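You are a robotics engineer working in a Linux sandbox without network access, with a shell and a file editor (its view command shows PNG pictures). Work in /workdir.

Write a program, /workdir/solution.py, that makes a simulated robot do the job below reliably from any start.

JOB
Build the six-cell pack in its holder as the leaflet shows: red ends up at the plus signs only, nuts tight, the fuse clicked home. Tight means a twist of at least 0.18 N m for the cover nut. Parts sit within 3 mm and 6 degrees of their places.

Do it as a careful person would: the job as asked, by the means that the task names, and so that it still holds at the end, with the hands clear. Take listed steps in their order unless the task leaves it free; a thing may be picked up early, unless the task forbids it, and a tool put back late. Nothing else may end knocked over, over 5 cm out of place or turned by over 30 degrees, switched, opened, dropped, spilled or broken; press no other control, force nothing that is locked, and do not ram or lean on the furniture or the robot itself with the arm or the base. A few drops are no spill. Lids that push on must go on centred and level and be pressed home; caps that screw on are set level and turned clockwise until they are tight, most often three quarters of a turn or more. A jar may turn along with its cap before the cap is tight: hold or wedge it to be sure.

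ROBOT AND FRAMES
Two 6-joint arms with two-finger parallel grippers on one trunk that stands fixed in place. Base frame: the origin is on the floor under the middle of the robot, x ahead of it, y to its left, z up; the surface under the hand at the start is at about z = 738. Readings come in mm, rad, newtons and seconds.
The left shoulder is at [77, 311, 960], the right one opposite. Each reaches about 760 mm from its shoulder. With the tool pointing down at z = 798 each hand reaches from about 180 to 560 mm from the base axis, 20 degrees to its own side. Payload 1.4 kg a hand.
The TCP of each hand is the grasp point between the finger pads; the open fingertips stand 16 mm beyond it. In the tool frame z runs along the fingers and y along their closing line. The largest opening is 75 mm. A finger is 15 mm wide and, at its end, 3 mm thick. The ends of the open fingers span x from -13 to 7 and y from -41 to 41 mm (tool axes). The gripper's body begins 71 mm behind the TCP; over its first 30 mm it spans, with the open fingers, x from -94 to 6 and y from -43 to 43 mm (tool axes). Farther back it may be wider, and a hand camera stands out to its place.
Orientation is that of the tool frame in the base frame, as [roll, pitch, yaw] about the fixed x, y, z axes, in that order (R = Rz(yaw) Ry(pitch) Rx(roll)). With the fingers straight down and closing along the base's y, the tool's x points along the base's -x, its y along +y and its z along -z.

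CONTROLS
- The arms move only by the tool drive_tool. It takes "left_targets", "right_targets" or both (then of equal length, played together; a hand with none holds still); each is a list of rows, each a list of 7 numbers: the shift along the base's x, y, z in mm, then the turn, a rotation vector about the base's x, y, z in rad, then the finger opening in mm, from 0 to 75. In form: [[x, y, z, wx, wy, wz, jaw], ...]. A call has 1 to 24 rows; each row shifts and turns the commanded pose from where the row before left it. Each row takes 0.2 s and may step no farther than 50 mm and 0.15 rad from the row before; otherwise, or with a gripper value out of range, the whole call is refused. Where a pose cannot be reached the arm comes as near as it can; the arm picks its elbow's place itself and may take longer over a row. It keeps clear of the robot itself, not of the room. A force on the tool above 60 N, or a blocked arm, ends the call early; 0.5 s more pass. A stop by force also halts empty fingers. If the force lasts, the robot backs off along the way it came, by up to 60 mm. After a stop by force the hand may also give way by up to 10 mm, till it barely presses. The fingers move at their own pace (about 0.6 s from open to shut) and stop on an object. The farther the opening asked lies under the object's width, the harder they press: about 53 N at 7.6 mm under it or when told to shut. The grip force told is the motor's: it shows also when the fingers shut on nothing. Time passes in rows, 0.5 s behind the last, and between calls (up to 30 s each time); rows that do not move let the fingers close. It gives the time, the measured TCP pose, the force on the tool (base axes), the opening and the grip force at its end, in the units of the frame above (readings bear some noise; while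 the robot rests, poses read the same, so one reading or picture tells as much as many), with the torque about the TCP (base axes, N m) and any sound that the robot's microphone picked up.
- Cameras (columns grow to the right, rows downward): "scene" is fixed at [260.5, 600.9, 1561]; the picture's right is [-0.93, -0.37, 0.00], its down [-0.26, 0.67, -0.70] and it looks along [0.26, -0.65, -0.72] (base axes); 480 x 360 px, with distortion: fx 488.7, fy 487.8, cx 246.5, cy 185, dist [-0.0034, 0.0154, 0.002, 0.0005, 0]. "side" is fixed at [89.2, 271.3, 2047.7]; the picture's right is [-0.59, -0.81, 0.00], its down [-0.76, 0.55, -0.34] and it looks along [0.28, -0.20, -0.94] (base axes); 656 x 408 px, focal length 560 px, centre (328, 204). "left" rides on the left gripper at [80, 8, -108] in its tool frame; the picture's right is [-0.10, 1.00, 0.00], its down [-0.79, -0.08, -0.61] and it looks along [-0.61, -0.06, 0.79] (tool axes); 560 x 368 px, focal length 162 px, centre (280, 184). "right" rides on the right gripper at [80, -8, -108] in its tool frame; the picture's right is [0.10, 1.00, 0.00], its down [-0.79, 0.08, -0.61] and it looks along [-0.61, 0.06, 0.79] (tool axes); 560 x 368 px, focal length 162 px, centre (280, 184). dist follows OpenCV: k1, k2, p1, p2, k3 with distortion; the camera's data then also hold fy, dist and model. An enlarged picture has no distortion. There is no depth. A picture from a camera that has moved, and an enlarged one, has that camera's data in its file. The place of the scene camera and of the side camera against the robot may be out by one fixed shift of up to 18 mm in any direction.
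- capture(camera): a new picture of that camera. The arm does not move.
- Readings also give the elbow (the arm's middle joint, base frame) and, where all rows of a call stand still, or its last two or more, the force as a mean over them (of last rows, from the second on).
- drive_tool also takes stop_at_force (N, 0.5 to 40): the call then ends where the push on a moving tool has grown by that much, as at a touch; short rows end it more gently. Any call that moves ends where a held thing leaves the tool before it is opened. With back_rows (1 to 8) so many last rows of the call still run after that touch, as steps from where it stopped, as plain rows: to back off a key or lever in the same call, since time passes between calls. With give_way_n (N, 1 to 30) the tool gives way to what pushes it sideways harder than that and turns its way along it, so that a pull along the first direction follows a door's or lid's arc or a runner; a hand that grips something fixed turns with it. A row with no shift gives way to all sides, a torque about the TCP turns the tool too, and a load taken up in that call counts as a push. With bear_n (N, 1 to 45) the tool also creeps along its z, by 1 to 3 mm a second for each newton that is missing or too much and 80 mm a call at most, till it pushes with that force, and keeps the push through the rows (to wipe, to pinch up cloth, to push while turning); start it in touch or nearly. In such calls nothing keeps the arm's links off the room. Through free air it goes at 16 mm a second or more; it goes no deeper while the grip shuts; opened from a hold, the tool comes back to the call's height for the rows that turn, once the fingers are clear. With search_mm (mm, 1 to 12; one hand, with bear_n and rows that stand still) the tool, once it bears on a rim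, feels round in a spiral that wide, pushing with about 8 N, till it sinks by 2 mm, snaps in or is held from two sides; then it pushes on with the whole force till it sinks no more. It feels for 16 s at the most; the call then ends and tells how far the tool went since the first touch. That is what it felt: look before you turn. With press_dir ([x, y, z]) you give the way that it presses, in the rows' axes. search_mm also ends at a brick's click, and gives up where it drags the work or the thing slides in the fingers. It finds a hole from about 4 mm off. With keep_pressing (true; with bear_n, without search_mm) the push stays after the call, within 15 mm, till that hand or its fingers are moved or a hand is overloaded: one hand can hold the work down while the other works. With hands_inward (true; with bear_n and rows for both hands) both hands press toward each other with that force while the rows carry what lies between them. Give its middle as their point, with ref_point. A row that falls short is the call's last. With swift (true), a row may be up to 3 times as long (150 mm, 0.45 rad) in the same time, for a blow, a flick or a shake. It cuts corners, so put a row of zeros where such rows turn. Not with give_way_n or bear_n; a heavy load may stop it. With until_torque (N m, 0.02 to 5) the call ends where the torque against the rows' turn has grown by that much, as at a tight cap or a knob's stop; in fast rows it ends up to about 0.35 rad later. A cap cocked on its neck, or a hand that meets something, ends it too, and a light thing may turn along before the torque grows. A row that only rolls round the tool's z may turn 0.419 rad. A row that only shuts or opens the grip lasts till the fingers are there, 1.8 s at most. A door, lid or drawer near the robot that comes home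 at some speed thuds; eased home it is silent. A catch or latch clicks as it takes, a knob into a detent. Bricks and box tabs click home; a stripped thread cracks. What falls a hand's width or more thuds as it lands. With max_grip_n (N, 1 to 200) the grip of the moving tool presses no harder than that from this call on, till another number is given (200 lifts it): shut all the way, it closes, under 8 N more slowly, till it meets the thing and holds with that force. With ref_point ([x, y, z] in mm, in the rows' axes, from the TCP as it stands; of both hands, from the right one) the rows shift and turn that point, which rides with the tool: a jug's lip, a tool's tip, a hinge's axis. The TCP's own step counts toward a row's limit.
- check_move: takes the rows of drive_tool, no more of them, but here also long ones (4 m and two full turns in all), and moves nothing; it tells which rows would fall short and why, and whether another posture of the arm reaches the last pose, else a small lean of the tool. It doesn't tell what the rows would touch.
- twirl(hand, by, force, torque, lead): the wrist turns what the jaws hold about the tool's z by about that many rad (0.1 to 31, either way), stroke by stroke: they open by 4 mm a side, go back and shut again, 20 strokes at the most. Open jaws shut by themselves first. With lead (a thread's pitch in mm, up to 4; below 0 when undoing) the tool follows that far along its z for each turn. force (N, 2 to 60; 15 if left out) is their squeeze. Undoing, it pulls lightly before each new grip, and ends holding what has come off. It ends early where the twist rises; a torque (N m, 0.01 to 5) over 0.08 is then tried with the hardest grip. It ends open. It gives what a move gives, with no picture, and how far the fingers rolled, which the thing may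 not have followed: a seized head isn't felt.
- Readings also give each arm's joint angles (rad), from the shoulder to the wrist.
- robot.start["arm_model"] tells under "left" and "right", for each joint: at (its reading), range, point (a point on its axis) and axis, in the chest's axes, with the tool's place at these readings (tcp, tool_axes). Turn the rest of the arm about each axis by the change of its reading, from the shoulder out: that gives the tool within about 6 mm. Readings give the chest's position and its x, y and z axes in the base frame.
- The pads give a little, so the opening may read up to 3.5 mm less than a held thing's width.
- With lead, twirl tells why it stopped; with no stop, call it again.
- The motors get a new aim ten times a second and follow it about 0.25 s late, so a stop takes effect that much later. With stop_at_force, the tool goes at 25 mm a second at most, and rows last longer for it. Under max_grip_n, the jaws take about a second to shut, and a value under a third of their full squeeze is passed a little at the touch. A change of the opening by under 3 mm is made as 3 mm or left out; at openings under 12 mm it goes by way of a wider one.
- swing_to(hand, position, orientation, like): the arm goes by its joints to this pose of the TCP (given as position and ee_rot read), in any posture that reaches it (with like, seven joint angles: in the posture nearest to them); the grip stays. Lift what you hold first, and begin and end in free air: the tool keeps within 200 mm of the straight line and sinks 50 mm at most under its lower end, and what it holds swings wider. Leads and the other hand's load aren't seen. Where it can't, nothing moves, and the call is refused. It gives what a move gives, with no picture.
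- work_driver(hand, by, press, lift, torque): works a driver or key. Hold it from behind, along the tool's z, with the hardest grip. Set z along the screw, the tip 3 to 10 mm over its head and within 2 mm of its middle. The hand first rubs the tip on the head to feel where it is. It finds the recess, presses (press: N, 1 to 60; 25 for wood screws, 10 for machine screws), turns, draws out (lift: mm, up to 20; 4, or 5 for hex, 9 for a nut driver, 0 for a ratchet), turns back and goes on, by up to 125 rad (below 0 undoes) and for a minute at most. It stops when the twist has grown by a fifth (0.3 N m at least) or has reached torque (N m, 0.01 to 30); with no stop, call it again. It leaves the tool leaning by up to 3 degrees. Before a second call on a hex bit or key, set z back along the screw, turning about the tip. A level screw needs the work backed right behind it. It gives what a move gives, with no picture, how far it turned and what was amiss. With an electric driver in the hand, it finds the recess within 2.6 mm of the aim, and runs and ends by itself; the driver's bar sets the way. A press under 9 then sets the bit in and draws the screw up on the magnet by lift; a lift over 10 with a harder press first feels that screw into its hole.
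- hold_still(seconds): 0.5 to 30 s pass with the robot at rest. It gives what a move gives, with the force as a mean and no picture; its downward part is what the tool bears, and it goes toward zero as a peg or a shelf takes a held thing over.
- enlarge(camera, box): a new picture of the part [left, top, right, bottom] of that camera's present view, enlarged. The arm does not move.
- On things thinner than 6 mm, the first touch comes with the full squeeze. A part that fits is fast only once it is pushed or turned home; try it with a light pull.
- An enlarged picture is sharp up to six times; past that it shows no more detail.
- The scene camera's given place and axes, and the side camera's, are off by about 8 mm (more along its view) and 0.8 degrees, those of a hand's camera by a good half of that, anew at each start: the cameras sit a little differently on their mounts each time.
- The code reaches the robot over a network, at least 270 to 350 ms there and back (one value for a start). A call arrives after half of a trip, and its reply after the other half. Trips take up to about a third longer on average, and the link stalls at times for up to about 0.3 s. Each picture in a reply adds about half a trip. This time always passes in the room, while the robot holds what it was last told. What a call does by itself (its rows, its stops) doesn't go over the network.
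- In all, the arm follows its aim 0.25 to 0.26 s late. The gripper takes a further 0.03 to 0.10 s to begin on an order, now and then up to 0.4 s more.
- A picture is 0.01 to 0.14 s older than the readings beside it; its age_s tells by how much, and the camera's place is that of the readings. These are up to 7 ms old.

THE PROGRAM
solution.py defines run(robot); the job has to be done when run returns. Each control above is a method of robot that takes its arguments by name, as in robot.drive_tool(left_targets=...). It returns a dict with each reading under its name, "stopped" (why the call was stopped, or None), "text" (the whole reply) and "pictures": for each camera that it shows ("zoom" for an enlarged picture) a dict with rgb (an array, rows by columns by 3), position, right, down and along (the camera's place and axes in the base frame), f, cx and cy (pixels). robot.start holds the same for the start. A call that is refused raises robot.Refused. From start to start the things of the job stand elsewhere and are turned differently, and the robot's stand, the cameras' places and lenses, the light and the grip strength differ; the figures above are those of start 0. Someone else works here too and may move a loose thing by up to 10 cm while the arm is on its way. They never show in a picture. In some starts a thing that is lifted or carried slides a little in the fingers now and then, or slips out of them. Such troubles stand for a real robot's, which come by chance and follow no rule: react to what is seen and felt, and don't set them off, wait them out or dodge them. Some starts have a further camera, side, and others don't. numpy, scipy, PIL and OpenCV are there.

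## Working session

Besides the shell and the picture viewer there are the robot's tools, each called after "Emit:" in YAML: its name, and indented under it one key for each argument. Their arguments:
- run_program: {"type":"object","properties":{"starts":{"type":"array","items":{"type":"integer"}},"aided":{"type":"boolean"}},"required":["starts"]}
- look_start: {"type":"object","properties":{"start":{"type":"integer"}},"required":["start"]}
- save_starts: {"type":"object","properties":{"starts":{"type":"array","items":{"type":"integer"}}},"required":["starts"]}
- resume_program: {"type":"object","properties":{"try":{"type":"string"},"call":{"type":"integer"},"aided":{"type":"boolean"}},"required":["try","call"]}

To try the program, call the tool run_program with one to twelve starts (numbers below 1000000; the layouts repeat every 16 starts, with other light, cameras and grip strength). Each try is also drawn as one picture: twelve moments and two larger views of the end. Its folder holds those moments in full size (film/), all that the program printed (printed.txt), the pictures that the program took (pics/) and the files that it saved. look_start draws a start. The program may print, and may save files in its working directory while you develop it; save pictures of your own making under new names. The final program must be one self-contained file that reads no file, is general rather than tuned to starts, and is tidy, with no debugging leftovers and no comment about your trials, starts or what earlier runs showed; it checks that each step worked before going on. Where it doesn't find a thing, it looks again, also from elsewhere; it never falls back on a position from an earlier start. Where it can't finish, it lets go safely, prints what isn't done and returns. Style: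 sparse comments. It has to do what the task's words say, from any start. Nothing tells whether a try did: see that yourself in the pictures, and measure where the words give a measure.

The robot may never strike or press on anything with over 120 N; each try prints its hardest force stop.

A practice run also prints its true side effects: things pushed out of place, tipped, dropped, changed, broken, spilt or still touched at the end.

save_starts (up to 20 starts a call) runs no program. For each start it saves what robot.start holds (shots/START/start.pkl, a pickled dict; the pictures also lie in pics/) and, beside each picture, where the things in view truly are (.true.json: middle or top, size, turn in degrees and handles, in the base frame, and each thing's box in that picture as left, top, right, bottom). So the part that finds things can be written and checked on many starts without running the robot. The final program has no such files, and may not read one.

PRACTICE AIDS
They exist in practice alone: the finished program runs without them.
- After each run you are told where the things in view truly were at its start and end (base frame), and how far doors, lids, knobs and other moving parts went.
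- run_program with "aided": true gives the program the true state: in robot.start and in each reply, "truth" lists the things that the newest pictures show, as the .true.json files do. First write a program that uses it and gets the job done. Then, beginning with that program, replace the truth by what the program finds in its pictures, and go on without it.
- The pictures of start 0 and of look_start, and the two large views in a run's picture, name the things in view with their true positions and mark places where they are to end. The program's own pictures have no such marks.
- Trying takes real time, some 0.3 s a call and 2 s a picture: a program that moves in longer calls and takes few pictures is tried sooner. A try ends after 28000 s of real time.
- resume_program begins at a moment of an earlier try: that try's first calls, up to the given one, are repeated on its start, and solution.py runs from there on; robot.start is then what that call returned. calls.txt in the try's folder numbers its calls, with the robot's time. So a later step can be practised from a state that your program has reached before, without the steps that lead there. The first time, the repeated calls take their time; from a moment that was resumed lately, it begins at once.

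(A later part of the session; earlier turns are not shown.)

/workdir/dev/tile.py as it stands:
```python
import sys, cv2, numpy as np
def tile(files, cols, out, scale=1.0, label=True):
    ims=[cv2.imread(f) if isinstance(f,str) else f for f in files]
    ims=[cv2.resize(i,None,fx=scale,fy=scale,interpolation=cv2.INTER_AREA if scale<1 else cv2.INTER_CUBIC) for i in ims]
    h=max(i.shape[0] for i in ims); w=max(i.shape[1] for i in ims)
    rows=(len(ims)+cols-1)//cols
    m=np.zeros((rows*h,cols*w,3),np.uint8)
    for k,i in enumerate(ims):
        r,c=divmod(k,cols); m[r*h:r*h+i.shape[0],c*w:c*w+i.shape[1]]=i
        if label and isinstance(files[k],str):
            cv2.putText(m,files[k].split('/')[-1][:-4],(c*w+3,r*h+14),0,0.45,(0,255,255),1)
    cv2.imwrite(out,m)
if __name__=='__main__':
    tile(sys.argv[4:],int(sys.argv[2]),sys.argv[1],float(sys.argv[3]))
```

```bash
cd /workdir; ls exp runs | head -80; cat exp/common.py; cat dev/lib.py
```

```text
exp:
common.py
e1.py
e10.py
e11.py
e12.py
e13.py
e2.py
e3.py
e4.py
e5.py
e6.py
e7.py
e8.py
e9.py
old_bench.py

runs:
002_start0
003_start0
004_start0
005_start0
006_start0
007_start3
008_start0
009_start0
010_start0
011_start0
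012_start0
013_start0
014_start0
015_start0
016_start0
017_start0
018_start0
019_start0
020_start0
021_start0
022_start0
023_start0
024_start0
025_start12
025_start2
025_start3
026_start0
026_start1
026_start10
026_start12
026_start2
026_start3
026_start4
026_start5
026_start6
026_start7
026_start8
026_start9
def truth(robot,name):
    return [t for t in robot.start['truth'] if t['name']==name and t['centre'][1]<600]
PARK={h:tool((250,400*s,950),rad(10*s),0) for h,s in SIDE.items()}
def travel(arm,T): 
    arm.play(sweep(arm.hand,arm.goal,T,38))
def own(arm,view): return [(fingers(arm.width),view.tool,2)]
def setup(robot,hands=('left','right')):
    arms=[Arm(robot,h) for h in SIDE]; cal=Calibration(arms); A={a.hand:a for a in arms}
    for a in arms: travel(a,PARK[a.hand])
    c=truth(robot,'cell case')[0]; H=flat(np.r_[c['centre'][:2],c['foot_top_z'][0]],rad(c['yaw']))@flat((-4.5,0,0))
    shape=HOLDER+CASE
    for a in arms:
        if a.hand not in hands: continue
        s=SIDE[a.hand]; travel(a,tool((300,350*s,950),0,0)); a.grip(30)
        v=a.look(apply(a.T,[(0,-25,25),(0,25,25),(10,0,-25),(-30,0,-10)])); f=locate(v,fingers(a.width),[v.tool],spread(4,0.6,v.tool,v.T),12); cal.add(a,v,f,True); a.grip(75)
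        az=heading(H[:3,3]-(60,300*s,0))
        for k,(d,yaw,tilt) in enumerate([((-90,40*s,190),0,20),((-30,0,150),35,40),((-30,0,150),-35,40),((-130,0,150),-50*s,5),((0,0,170),0,55),((-150,80*s,130),20*s,10)]):
            T=tool(H[:3,3]+d,az+rad(yaw),rad(tilt))
            if leeway(a.hand,T)<0.15: say('skip',k); continue
            travel(a,T); v=a.look(apply(H,corners_of(shape)),10)
            f=locate(v,shape,[H],spread(8,2,H,v.T)+spread(5,1),25,own(a,v))
            if f.score>0.6: cal.add(a,v,f); H=cal.holder
            say('   err',np.degrees(a.errors[:6]),a.errors[6:9],np.degrees(a.errors[9:]),show(H))
        travel(a,PARK[a.hand])
    say('resid',cal.misfit(np.r_[np.zeros(4),*(a.errors for a in arms)])[28:].reshape(-1,6))
    _pk.dump(([a.errors for a in arms],[a.mount for a in arms],H),open('cal.pkl','wb'))
    return A,H
def restore(robot,path):
    arms=[Arm(robot,h) for h in SIDE]; e,m,H=_pk.load(open(path,'rb'))
    for a,x,y in zip(arms,e,m): a.errors=x; a.mount=y; a.relax()
    return {a.hand:a for a in arms},H
def true_things(H,n=0,hook=None):
    import json,glob
    out={}
    for f in glob.glob(f'/workdir/shots/{n}/pics/*.true.json'):
        for t in json.load(open(f))['things']: out[(t['name'],tuple(t['centre']))]=t
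    ts=[t for t in out.values() if t['centre'][1]<600]; c=[t for t in ts if t['name']=='cell case'][0]
    if hook: H=hook(flat(np.r_[c['centre'][:2],c['foot_top_z'][0]],rad(c['yaw']))@flat((-4.5,0,0)))
    M=H@inv(flat(np.r_[c['centre'][:2],c['foot_top_z'][0]],rad(c['yaw']))@flat((-4.5,0,0))); res=[]
    for t in ts:
        k={'round cell':MINUS if t['tilt']==180 else PLUS,'contact board':CONTACT_BOARD,'pack cover':PACK_COVER,'cover nut':THUMB_NUT,'plug-in fuse':PLUG_FUSE,'fuse block':FUSE_RACK,'cell block':CELL_RACK}.get(t['name'])
        if k is None: continue
        T=M@flat(np.r_[t['centre'][:2],t['foot_top_z'][0]],rad(t['yaw']))
        if k is PLUG_FUSE: T=M@flat(t['centre'],rad(t['yaw']))@pose(R=rot(EX*rad(t['tilt'])))@pose((0,0,-4.35))
        if k is PLUS and t['tilt']==90: T=M@flat(t['centre'],rad(t['yaw']))@pose(R=rot(EZ*np.pi/2)@rot(EX*np.pi/2))@pose((0,0,-35))
        res.append(Thing(k,T))
    return res
KINDS={k.name:k for k in list(globals().values()) if isinstance(k,Kind)}
def keep(b): _pk.dump([(t.kind.name,t.T) for t in b.things],open('things.pkl','wb'))
def resume(robot,n,cal,things):
    robot.start=dict(robot.start,pictures=_pk.load(open(f'/workdir/shots/{n}/start.pkl','rb'))['pictures'])
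    b=world(robot,n,cal); b.things=[Thing(KINDS[k],T) for k,T in _pk.load(open(things,'rb'))]
    b.holder,b.case=one(b,PLATE_KIND),one(b,CELL_CASE)
    for a in b.arms: a.jaw=a.width if a.read('grip_force')<5 else 0
    return b
def one(b,kind): return [t for t in b.things if t.kind is kind][0]
def state(b,a,thing,hold,tag='',slack=2):
    thing.T=a.T@hold; v=a.look(np.vstack([thing.corners,b.case.corners])); thing.T=v.tool@hold
    b.fit(a,v,b.case,spread((4,4,2),(0.5,0.5,2)),3); hold=b.sight_held(a,thing,hold,slack,v); say('   STATE',tag,show(inv(b.case.T)@thing.T),'hold',show(hold)); return hold
def world(robot,n,cal):
    b=Bench(robot); A,H=restore(robot,cal); b.arms=list(A.values()); b.table=H[2,3]-PLATE
    b.holder,b.case=Thing(PLATE_KIND,H),Thing(CELL_CASE,H); b.things=true_things(H,n)+[b.holder,b.case]
    return b
def pick(b,thing,plan):
    a=plan.arm; G=plan.grasp; thing.T=plan.start; a.jaw=min(75,plan.width+14)
    up=max(thing.corners[:,2].max()+12-apply(thing.T@G,TIP_CORNERS)[:,2].min(),0)
    b.travel(a,shifted(thing.T@G,EZ*(up+35)))
    assert b.sight(a,thing,12)
    a.move(shifted(thing.T@G,EZ*up),10); a.trim(); assert b.sight(a,thing,4)
    a.move(thing.T@G,8); a.trim(within=1.2); 
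    hold=inv(a.T)@thing.T
    a.grip(0); a.shift(EZ*40,10)
    h2=b.sight_held(a,thing,hold,4); say('hold change',show(inv(hold)@h2))
    return h2
def servo(b,a,thing,hold,rel,tol=0.6,n=6):
    for i in range(n):
        thing.T=a.T@hold
        v=a.look(np.vstack([thing.corners,b.case.corners]))
        thing.T=v.tool@hold
        assert b.fit(a,v,b.case,spread((4,4,2),(0.5,0.5,2)),6 if i==0 else 3)
        hold=b.sight_held(a,thing,hold,1.5,v)
        want=b.case.T@rel
        if thing.kind.round: want=flat(want[:3,3],0)@pose(R=rot(between(thing.T[:3,2],EZ))@thing.T[:3,:3])
        e=untwist(inv(want)@thing.T); d=thing.T[:3,3]-want[:3,3]; say('   servo',d,np.degrees(e[3:]))
        if norm(d[:2])<tol and abs(d[2])<2: break
        a.goal=v.tool; a.move(want@inv(hold))
    return hold
def set_down(b,thing,plan,hold):
    a=plan.arm; T=plan.goal@inv(hold)
    b.travel(a,shifted(T,EZ*15),30); a.trim(); a.move(shifted(T,-EZ*2),4); thing.T=plan.goal
    a.grip(plan.width+14); a.shift(EZ*50,10); b.sight(a,thing,10)
def fetch(b,thing,goals,raised=0):
    E=b.endings(thing,goals,raised); plan=b.join(thing,E,b.starts(thing))
    if plan is None:
        st=b.stopover(thing,E); say('VIA',st.arm.hand,showtool(st.start@st.grasp),showtool(st.goal@st.grasp)); set_down(b,thing,st,pick(b,thing,st))
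        plan=b.join(thing,b.endings(thing,goals,raised),b.starts(thing))
    say('PLAN',plan.arm.hand,plan.ease,showtool(plan.start@plan.grasp),showtool(plan.goal@plan.grasp))
    return plan,pick(b,thing,plan)

class Gauge:
    def __init__(s,b,a,chain,watcher=None):
        s.b,s.a,s.chain=b,a,chain; s.skew={e:np.eye(4) for e in (a,watcher) if e}; s.drift=np.eye(4)
    def find(s,view,thing,D,guess,cov,slack):
        a=s.a
        oth=[(fingers(round(e.width,1)),view.tool if e is view.arm else D@a.held.T@inv(a.hold),1.5) for e in {view.arm,a}]
        oth+=[(t.kind.shape,D@t.T,0.0) for t in s.b.rest(thing) if norm(t.T[:2,3]-thing.T[:2,3])<150]
        return locate(view,thing.kind.shape,[guess],cov,slack,oth,1 if slack<4 else 3)
    def follow(s,view,slack):
        D,below=s.skew[view.arm],s.chain[0]; cov=spread(slack,0.4)
        for thing in s.chain:
            cov=carried(cov,thing.T,below.T)+spread((0.6,0.6,0.05),(0.05,0.05,0.5))
            fit=s.find(view,thing,D,D@thing.T,cov,slack)
            if fit.good:
                if thing is not below:
                    M=inv(D)@fit.T; thing.T=flat((*M[:2,3],thing.T[2,3]),heading(M[:3,0]))
                D,cov=fit.T@inv(thing.T),fit.cov(cov)
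            below=thing
        s.skew[view.arm]=D
        return D,cov
    def __call__(s,slack=3):
        a=s.a; thing=a.held; base=s.chain[-1]
        rel=inv(base.T)@s.drift@a.T@a.hold; thing.T=base.T@rel; est=[(rel,spread(3,0.6))]
        for e in s.skew:
            v=e.look(np.vstack([thing.corners,*(t.corners for t in s.chain)]),4); D,cov=s.follow(v,slack)
            f=s.find(v,thing,D,v.tool@a.hold if e is a else D@base.T@rel,spread(2*slack,3),slack)
            if f.good:
                if e is a: a.hold=inv(v.tool)@f.T; est[0]=(inv(base.T)@s.drift@f.T,est[0][1])
                est.append((inv(D@base.T)@f.T,f.cov(spread(10,5))+carried(cov,f.T,D@base.T)+spread(0.15,0.1))); say('     est',e.hand,show(est[-1][0]),np.sqrt(np.diag(est[-1][1]))[:3])
                rel=blend(est)
        thing.T=base.T@rel; s.drift=thing.T@inv(a.T@a.hold); say('   GAUGE',show(rel)); return rel
def wiggle(a,r,turns=3):
    t=np.linspace(0,1,24); k=r*np.sin(np.pi*t**1.6); w=2*np.pi*turns*t
    a.play([shifted(a.goal,(x,y,0)) for x,y in zip(k*np.cos(w),k*np.sin(w))])
def feed(g,seat,mouth,off=(0,0),sink=2):
    a=g.a; t=a.held; base=g.chain[-1]; rel=g(7); push=0; L0=a.load
    for i in range(25):
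        h=rel[2,3]-mouth
        if h<-sink: return True
        dz=np.clip(0.5*h+0.5,0.5,8)
        if h<1: push+=0.3
        if push>1.3: break
        want=base.T@pose((*(seat[:2,3]+off),rel[2,3]-dz),seat[:3,:3])
        if t.kind.round: want=pose(want[:3,3],rot(between(t.T[:3,2],want[:3,2]))@t.T[:3,:3])
        a.move(want@inv(t.T)@a.goal,3,load=L0+wrench(-EZ*push,t.T[:3,3]-a.T[:3,3])); rel=g()
    for r in (2.5,4):
        wiggle(a,r); say('WIGGLE',r); rel=g()
        if rel[2,3]-mouth<-sink: return True
    return False
def bring(b,t,seat,z,chain):
    plan,hold=fetch(b,t,[chain[-1].T@seat@S for S in t.kind.turns]); a=plan.arm; a.held,a.hold=t,hold
    seat=inv(chain[-1].T)@plan.goal; T=shifted(plan.goal,EZ*(z-seat[2,3]))@inv(hold); b.travel(a,T,max(20,(T[2,3]-(T@hold)[2,3]))); a.trim()
    o=[x for x in b.arms if x is not a][0]; X=apply(b.case.T,(seat[0,3],0,90)); P=vantage(o,a,T,X,np.vstack([b.holder.corners,apply(T@hold,t.kind.hull.points[::20])])); say('WATCH',showtool(P)); o.jaw=75; b.cross(o,P,20)
    return a,seat,Gauge(b,a,chain,o)
import glob, pickle, json, sys, os, time
os.environ['OMP_NUM_THREADS']=os.environ['OPENBLAS_NUM_THREADS']='1'
for _f in sorted(glob.glob('/workdir/src/[a-y]_*.py')):
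    exec(compile(open(_f).read(), _f, 'exec'))
np.set_printoptions(precision=2, suppress=True, linewidth=200)
from tile import tile
def load(f): return pickle.load(open(f,'rb'))
def campose(p):
    U,_,V=np.linalg.svd(np.c_[p['right'],p['down'],p['along']]); return pose(p['position'],U@V)
def overlay(view, items, k=2, others=(), img=None):
    im=cv2.resize(view.rgb[:,:,::-1],None,fx=k,fy=k,interpolation=cv2.INTER_CUBIC) if img is None else img
    for shape,T in items:
        o=Outline(view,shape,T,others)
        if not len(o.uv): continue
        off,w=o.candidates(view,2.5); good=((abs(off)<1)&(w>0.3)).any(1)
        for uv,g in zip(o.uv,good):
            cv2.circle(im,tuple(int(round(16*((c+0.5)*k-0.5))) for c in uv),16,(0,255,0) if g else (255,0,255),-1,cv2.LINE_AA,4)
    return im
def bundle(make, dims, items, fixed=(), rounds=3, cov=None, wprior=0.05):
    """items: list of [view, T, others]; adjusts dims jointly with the poses"""
    names=[n for n in dims if n not in fixed]
    for it in range(rounds):
        shape=make(**dims); H=np.eye(len(names))*wprior; g=np.zeros(len(names)); shapes={}
        for n in names:
            for e in (0.002,-0.002):
                s=make(**{**dims,n:dims[n]+e})
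                if len(next(shape_edges(s,np.array([100.,50,100]))))==len(next(shape_edges(shape,np.array([100.,50,100])))): shapes[n]=(s,e); break
        sc=[]
        for item in items:
            view,T,others=item[:3]; c=item[3] if len(item)>3 else spread(20,10)
            f=refine([view],shape,T,c,others,(4,2.5)); item[1]=T=f.T; sc.append(f.score)
            o=Outline(view,shape,T,others); sp=5 if it<rounds-2 else 3
            off,w=o.candidates(view,sp); wd=2.5 if it<rounds-2 else 1.0
            w=w/(1+(off/wd)**2)**2; b=w.argmax(1); r=np.arange(len(b)); off=off[r,b]; w=w[r,b]
            J=np.einsum('nk,nkj->nj',o.normal,pixel_slopes(view,T,o.points)); eye=apply(inv(T),view.T[:3,3])
            D=np.array([((view.project(apply(T,next(shape_edges(shapes[n][0],eye))[o.index]))-o.uv)*o.normal).sum(1)/shapes[n][1] for n in names]).T
            A=J.T@(J*w[:,None])+np.linalg.inv(c); B=J.T@(D*w[:,None]); Ai=np.linalg.inv(A)
            H+=D.T@(D*w[:,None])-B.T@Ai@B; g+=D.T@(w*off)-B.T@Ai@(J.T@(w*off))
        d=np.linalg.solve(H,g)
        for n,x in zip(names,d): dims[n]+=x
        print('round',it,'score',np.mean(sc).round(3),'step',abs(d).max().round(3))
    print({n:(round(float(dims[n]),2),round(float(s),2)) for n,s in zip(names,np.sqrt(np.diag(np.linalg.inv(H))))})
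    return dims
```

```bash
cd /workdir; grep -l -i "stroke" exp/*.py; for f in $(grep -l -i "stroke" exp/*.py | tail -2); do echo "== $f"; cat $f; done
```

```text
exp/e10.py
== exp/e10.py
def run(robot):
    b=resume(robot,0,'/workdir/runs/008_start0/cal.pkl','/workdir/runs/020_start0/things.pkl'); t=one(b,THUMB_NUT); a=b.arms[1]; b.cross(b.arms[0],PARK['left'],20)
    z=90; tilt=rad(30); X=apply(b.case.T,(POST,0,0))
    def G(yaw,up=0):
        P=tool((0,0,0),yaw,tilt); return shifted(P,X+EZ*(z+8+up)-apply(P,PINCH))
    say([(y,round(b.ease(t,a,18,G(rad(y))),1)) for y in range(-90,130,15)])
    def see():
        v=a.look(np.vstack([b.holder.corners,b.case.corners])); b.fit(a,v,b.case,spread(3,0.4),4); t.T=b.case.T@pose((POST,0,z))
        v=a.look(np.vstack([t.corners+3*EZ,t.corners-3*EZ])); b.fit(a,v,t,spread((0.3,0.3,3),0.5),3); r=inv(b.case.T)@t.T
        tr=[(x['centre'][2],x['yaw']) for x in robot.capture(camera='right').get('truth',[]) if x['name']=='cover nut' and x['centre'][2]>800]; say('NUT',show(r),tr); return r[2,3],apply(b.case.T,(POST,0,0))
    hi,lo=rad(70),rad(-30)
    a.play(sweep(a.hand,a.goal,G(hi,20),25)); z,X=see(); a.move(G(hi),5); a.trim()
    for k in range(24):
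        a.grip(0,14); a.play([G(y) for y in np.linspace(hi,lo,19)[1:]]); M=a.read('torque')[2]; say('STROKE',k,M,np.degrees(rotvec(a.T@inv(a.goal))))
        a.grip(28); a.play([G(y) for y in np.linspace(lo,hi,14)[1:]]); z0=z; z,X=see(); a.move(G(hi)); a.trim()
        if M>0.15 and z<87: break
    say('MARK'); keep(b); a.grip(0)
    for d in range(1,16): a.move(G(hi-rad(2*d))); say('TIGHT',2*d,a.read('torque')[2],np.degrees(rotvec(a.T@inv(a.goal))))
    a.grip(28); see()
```

```bash
cd /workdir; cat exp/e11.py exp/e12.py; grep -E "STROKE|NUT " runs/021_start0/log.txt | cut -c1-150 | head -70
```

```text
def run(robot):
    b=resume(robot,0,'/workdir/runs/008_start0/cal.pkl','/workdir/runs/021_start0/things.pkl'); t=one(b,THUMB_NUT); a=b.arms[1]
    z=85; tilt=rad(30); X=apply(b.case.T,(POST,0,0))
    def G(yaw,up=0):
        P=tool((0,0,0),rad(yaw),tilt); return shifted(P,X+EZ*(z+12.5+up)-apply(P,PINCH))
    a.shift((30,10,70),10); a.relax(); a.move(G(40,20)); a.play([G(y,20) for y in np.linspace(40,70,8)])
    v=a.look(np.vstack([b.holder.corners,b.case.corners])); b.fit(a,v,b.case,spread(3,0.4),4); X=apply(b.case.T,(POST,0,0))
    y=70; a.move(G(y),4); a.trim(); a.look(t.corners,10); a.grip(0); M=0; n=0
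    while y>-60 and n<40:
        y-=5 if M<0.16 else 1.5; n+=M>0.16; a.move(G(y)); M=a.read('torque')[2]; say('TIGHT',70-y,M,np.degrees(rotvec(a.T@inv(a.goal)))[2])
    a.grip(28); a.shift(EZ*20); a.look(t.corners,10)
def run(robot):
    b=resume(robot,0,'/workdir/runs/008_start0/cal.pkl','/workdir/runs/021_start0/things.pkl'); t=one(b,THUMB_NUT); a=b.arms[1]
    X=apply(b.case.T,(POST,0,0))
    def G(yaw,up=0):
        P=tool((0,0,0),rad(yaw),rad(tilt)); P=shifted(P,X-apply(P,pinch)); return shifted(P,EZ*(X[2]+85+gap+up-apply(P,TIP_CORNERS)[:,2].min()))
    def nut():
        return [x['yaw'] for x in robot.capture(camera='right').get('truth',[]) if x['name']=='cover nut' and x['centre'][2]>800]
    a.shift((30,10,70),10); a.relax()
    for k,(tilt,pinch,gap,step) in enumerate([(30,PINCH,2.5,5),(30,PINCH,2.5,1),(20,(-2,0,8),1.5,5),(45,(-1,0,6),1.5,5),(65,(0,0,3),1.0,5),(75,(0,0,-4),1.0,5)]):
        a.move(G(40,15)); v=a.look(np.vstack([b.holder.corners,b.case.corners])); b.fit(a,v,b.case,spread(3,0.4),4); X=apply(b.case.T,(POST,0,0))
        if k:
            a.move(G(40),4); a.trim(); a.grip(0); a.play([G(y) for y in np.linspace(40,70,6)]); a.grip(28); a.play([G(y) for y in np.linspace(70,50,4)])
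        else: a.move(G(50),4)
        a.trim(); n0=nut(); a.grip(0); v=a.look(t.corners,10); out=[]
        for y in range(50,-40,-15):
            a.play([G(x) for x in np.arange(y-step,y-15.1,-step)]); out.append((a.read('torque')[2],np.degrees(rotvec(a.T@inv(a.goal)))[2],a.width))
        say('CONFIG',tilt,pinch,gap,step,'pic',v.n,n0,nut(),'\n',np.array(out).T); a.grip(28); a.shift(EZ*15)
  @6 fit<see NUT s0.77 n92 [ 520.1 -118.5  833.5] [  0.1   0.  -96.7] moved[-0.3  0.1  0.2] 0.1s
NUT [45.9 -0.4 90.2] [ 0.2 -0.  -0. ] [(843.0, 8.0)]
STROKE 0 0.04 [ 0.62 -0.39  0.49]
  @17 fit<see NUT s0.77 n94 [ 520.1 -119.1  833.2] [  0.    0.1 -96.7] moved[-0.   0.  -0.2] 0.1s
NUT [46. -0. 90.] [0.1 0.  0. ] [(842.0, -94.0)]
STROKE 1 0.07 [ 0.36 -0.65  0.26]
  @25 fit<see NUT s0.76 n93 [ 520.5 -119.4  833. ] [ -0.    0.1 -96.7] moved[-0.  -0.  -0.1] 0.1s
NUT [46.  -0.  89.9] [0.1 0.1 0. ] [(842.0, 171.0)]
STROKE 2 0.09 [ 0.67 -0.29  0.6 ]
  @33 fit<see NUT s0.75 n91 [ 520.6 -118.8  832.5] [ -0.    0.1 -96.7] moved[-0. -0.  0.] 0.1s
NUT [46. -0. 90.] [0.1 0.2 0. ] [(842.0, 81.0)]
STROKE 3 0.09 [ 0.39 -0.4   0.25]
  @41 fit<see NUT s0.80 n97 [ 520.6 -118.8  832.2] [ -0.1   0.1 -96.7] moved[-0.  -0.1 -0.2] 0.1s
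NUT [46.1 -0.  89.7] [0.1 0.2 0. ] [(842.0, -15.0)]
STROKE 4 0.06 [ 0.57 -0.5   0.44]
  @49 fit<see NUT s0.79 n96 [ 520.4 -119.   832.2] [ -0.    0.  -96.7] moved[-0.  -0.  -0.2] 0.1s
NUT [46.  -0.  89.5] [0.1 0.2 0. ] [(842.0, -111.0)]
STROKE 5 0.04 [ 0.42 -0.15  0.94]
  @58 fit<see NUT s0.76 n93 [ 520.7 -119.5  832.1] [ -0.    0.  -96.6] moved[-0.1  0.  -0.6] 0.1s
NUT [46.  -0.1 88.9] [0.1 0.2 0. ] [(841.0, 150.0)]
STROKE 6 0.12 [ 0.45 -0.3   0.66]
  @66 fit<see NUT s0.75 n92 [ 520.5 -119.4  831.7] [ -0.   -0.  -96.6] moved[-0.1  0.  -0.4] 0.1s
NUT [46.  -0.1 88.4] [0.1 0.1 0. ] [(841.0, 50.0)]
STROKE 7 0.12 [ 0.53 -0.15  0.66]
  @74 fit<see NUT s0.77 n94 [ 520.6 -119.2  831.4] [ -0.    0.  -96.6] moved[-0.1 -0.   0.5] 0.1s
NUT [46.  -0.1 88.9] [0.1 0.2 0. ] [(841.0, -51.0)]
STROKE 8 0.11 [0.38 0.07 0.91]
  @83 fit<see NUT s0.79 n96 [ 520.6 -119.   831.3] [ -0.    0.  -96.5] moved[-0.1 -0.  -0.4] 0.1s
NUT [46.  -0.1 88.5] [0.1 0.2 0. ] [(841.0, -149.0)]
STROKE 9 0.12 [0.48 0.47 1.02]
  @91 fit<see NUT s0.77 n94 [ 521.  -119.2  830.9] [ -0.   -0.  -96.5] moved[-0.1 -0.  -0.1] 0.1s
NUT [46.  -0.1 88.3] [0.1 0.2 0. ] [(841.0, 117.0)]
STROKE 10 0.06 [0.62 0.72 0.56]
  @99 fit<see NUT s0.80 n97 [ 521.  -119.   830.5] [ -0.1  -0.  -96.6] moved[-0.1 -0.  -0.2] 0.1s
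NUT [46.  -0.1 88.2] [0.1 0.2 0. ] [(840.0, 17.0)]
STROKE 11 0.11 [ 0.67 -0.43  0.75]
  @108 fit<see NUT s0.78 n96 [ 521.1 -119.5  830.3] [ -0.1  -0.  -96.6] moved[-0.1 -0.  -0.3] 0.1s
NUT [46.  -0.1 87.9] [0.1 0.2 0. ] [(840.0, -83.0)]
STROKE 12 0.08 [ 0.27 -0.33  0.51]
  @119 fit<see NUT s0.78 n95 [ 521.2 -119.6  830. ] [ -0.1  -0.1 -96.6] moved[-0.2 -0.  -0. ] 0.1s
NUT [46.  -0.2 87.9] [0.2 0.2 0. ] [(840.0, 175.0)]
STROKE 13 0.08 [ 0.31 -0.35  0.54]
  @130 fit<see NUT s0.79 n96 [ 520.7 -119.4  829.5] [ -0.1  -0.1 -96.5] moved[-0.2 -0.  -0.7] 0.1s
NUT [46.  -0.2 87.2] [0.2 0.3 0. ] [(840.0, 83.0)]
STROKE 14 0.08 [ 0.09 -0.23  0.11]
  @141 fit<see NUT s0.76 n91 [ 520.6 -119.4  829.4] [ -0.1  -0.1 -96.5] moved[-0.2  0.  -0.2] 0.1s
NUT [46.  -0.2 87. ] [0.1 0.2 0. ] [(839.0, -8.0)]
STROKE 15 0.07 [ 0.23 -0.17  0.05]
  @152 fit<see NUT s0.78 n95 [ 519.5 -120.4  828.9] [ -0.2  -0.1 -96.5] moved[ 0.  -0.  -0.2] 0.1s
NUT [46.   0.  86.8] [0.1 0.1 0. ] [(839.0, -97.0)]
STROKE 16 0.1 [ 0.21 -0.43  0.51]
  @161 fit<see NUT s0.79 n96 [ 519.2 -120.9  828.8] [ -0.2  -0.2 -96.5] moved[-0.1  0.  -0.2] 0.1s
NUT [46.  -0.1 86.6] [0.1 0.  0. ] [(839.0, 173.0)]
STROKE 17 0.11 [ 0.12 -0.18  0.68]
  @170 fit<see NUT s0.80 n97 [ 518.8 -120.9  828.2] [ -0.2  -0.3 -96.5] moved[-0.   0.  -0.2] 0.1s
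NUT [46.  -0.  86.4] [ 0.1 -0.  -0. ] [(839.0, 84.0)]
STROKE 18 0.12 [-0.07 -0.93  0.29]
  @181 fit<see NUT s0.86 n91 [ 518.1 -121.1  827.6] [ -0.3  -0.3 -96.5] moved[0.  0.  0.1] 0.1s
NUT [46.   0.  86.5] [ 0.  -0.1 -0. ] [(839.0, -6.0)]
STROKE 19 0.12 [-0.83 -0.77  0.07]
  @192 fit<see NUT s0.87 n93 [ 517.3 -121.7  827.3] [ -0.4  -0.3 -96.6] moved[-0.1  0.1 -0.4] 0.1s
NUT [46.  -0.1 86.1] [-0.  -0.2  0. ] [(838.0, -97.0)]
STROKE 20 0.13 [-0.42 -0.93 -0.01]
  @203 fit<see NUT s0.87 n91 [ 517.2 -121.9  826.5] [ -0.4  -0.4 -96.6] moved[ 0.  0. -0.] 0.1s
NUT [46.   0.  86.1] [-0.  -0.2  0. ] [(838.0, 178.0)]
STROKE 21 0.17 [-1.23 -1.07 -0.28]
  @214 fit<see NUT s0.82 n85 [ 517.  -121.8  825.9] [ -0.5  -0.4 -96.6] moved[ 0.1 -0.  -0.4] 0.1s
NUT [46.   0.1 85.7] [-0.  -0.2  0. ] [(838.0, 88.0)]
  @238 fit<see NUT s0.91 n89 [ 516.  -122.1  825.6] [ -0.6  -0.4 -96.7] moved[ 0.   0.  -0.6] 0.1s
NUT [46.   0.  85.1] [-0.  -0.2  0. ] [(838.0, 61.0)]
```

```bash
cd /workdir; for r in 022 023 024; do echo == $r; grep -E "STROKE|TIGHT|NUT \[" runs/${r}_start0/log.txt | cut -c1-130 | head -60; done; ls runs/024_start0; cat runs/024_start0/printed.txt | tail -5
```

```text
== 022
TIGHT 5 0.03 0.04
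TIGHT 10 -0.01 0.83
TIGHT 15 0.0 1.7
TIGHT 20 0.08 2.19
TIGHT 25 -0.02 2.49
TIGHT 30 0.06 2.91
TIGHT 35 0.03 3.53
TIGHT 40 0.02 3.6
TIGHT 45 0.04 4.02
TIGHT 50 0.03 4.18
TIGHT 55 0.06 4.4
TIGHT 60 0.04 4.54
TIGHT 65 0.04 4.59
TIGHT 70 0.01 4.46
TIGHT 75 0.05 4.49
TIGHT 80 0.07 4.46
TIGHT 85 0.05 4.27
TIGHT 90 0.04 4.1
TIGHT 95 0.04 4.06
TIGHT 100 0.09 3.55
TIGHT 105 0.1 3.26
TIGHT 110 0.04 2.74
TIGHT 115 0.09 2.24
TIGHT 120 -0.01 0.66
TIGHT 125 0.05 -0.88
TIGHT 130 0.05 -1.88
TIGHT 135 0.02 -2.69
TIGHT 140 0.08 -3.54
TIGHT 145 0.05 -4.5
TIGHT 150 -0.02 -5.38
== 023
TIGHT 5 0.07 0.68
TIGHT 10 0.08 0.64
TIGHT 15 0.1 1.02
TIGHT 20 0.12 0.89
TIGHT 25 0.0 0.92
TIGHT 30 0.2 0.98
TIGHT 31.5 0.14 1.05
TIGHT 36.5 0.09 0.9
TIGHT 41.5 0.09 1.15
TIGHT 46.5 0.15 1.23
TIGHT 51.5 0.16 1.16
TIGHT 53.0 0.1 1.54
TIGHT 58.0 0.18 1.38
TIGHT 59.5 0.12 1.51
TIGHT 64.5 0.13 1.75
TIGHT 69.5 0.18 1.61
TIGHT 71.0 0.11 1.87
TIGHT 76.0 0.32 1.71
TIGHT 77.5 0.18 1.8
TIGHT 79.0 0.18 1.63
TIGHT 80.5 0.33 1.95
TIGHT 82.0 0.17 1.84
TIGHT 83.5 0.21 1.99
TIGHT 85.0 0.21 2.05
TIGHT 86.5 0.2 2.17
TIGHT 88.0 0.22 2.17
TIGHT 89.5 0.27 2.17
TIGHT 91.0 0.31 2.11
TIGHT 92.5 0.19 2.46
TIGHT 94.0 0.24 2.32
TIGHT 95.5 0.29 2.38
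TIGHT 97.0 0.26 2.0
TIGHT 98.5 0.44 2.41
TIGHT 100.0 0.27 2.26
TIGHT 101.5 0.27 2.29
TIGHT 103.0 0.25 2.26
TIGHT 104.5 0.29 2.29
TIGHT 106.0 0.21 2.12
TIGHT 107.5 0.23 2.02
TIGHT 109.0 0.3 1.94
TIGHT 110.5 0.2 1.73
TIGHT 112.0 0.17 1.79
TIGHT 113.5 0.17 1.3
TIGHT 115.0 0.19 1.39
TIGHT 116.5 0.13 1.09
TIGHT 121.5 0.1 0.68
TIGHT 126.5 -0.02 0.31
TIGHT 131.5 0.15 0.94
== 024
calls.txt
film
film.png
log.txt
pics
printed.txt
rows.pkl
solution.py
start.pkl
v
```

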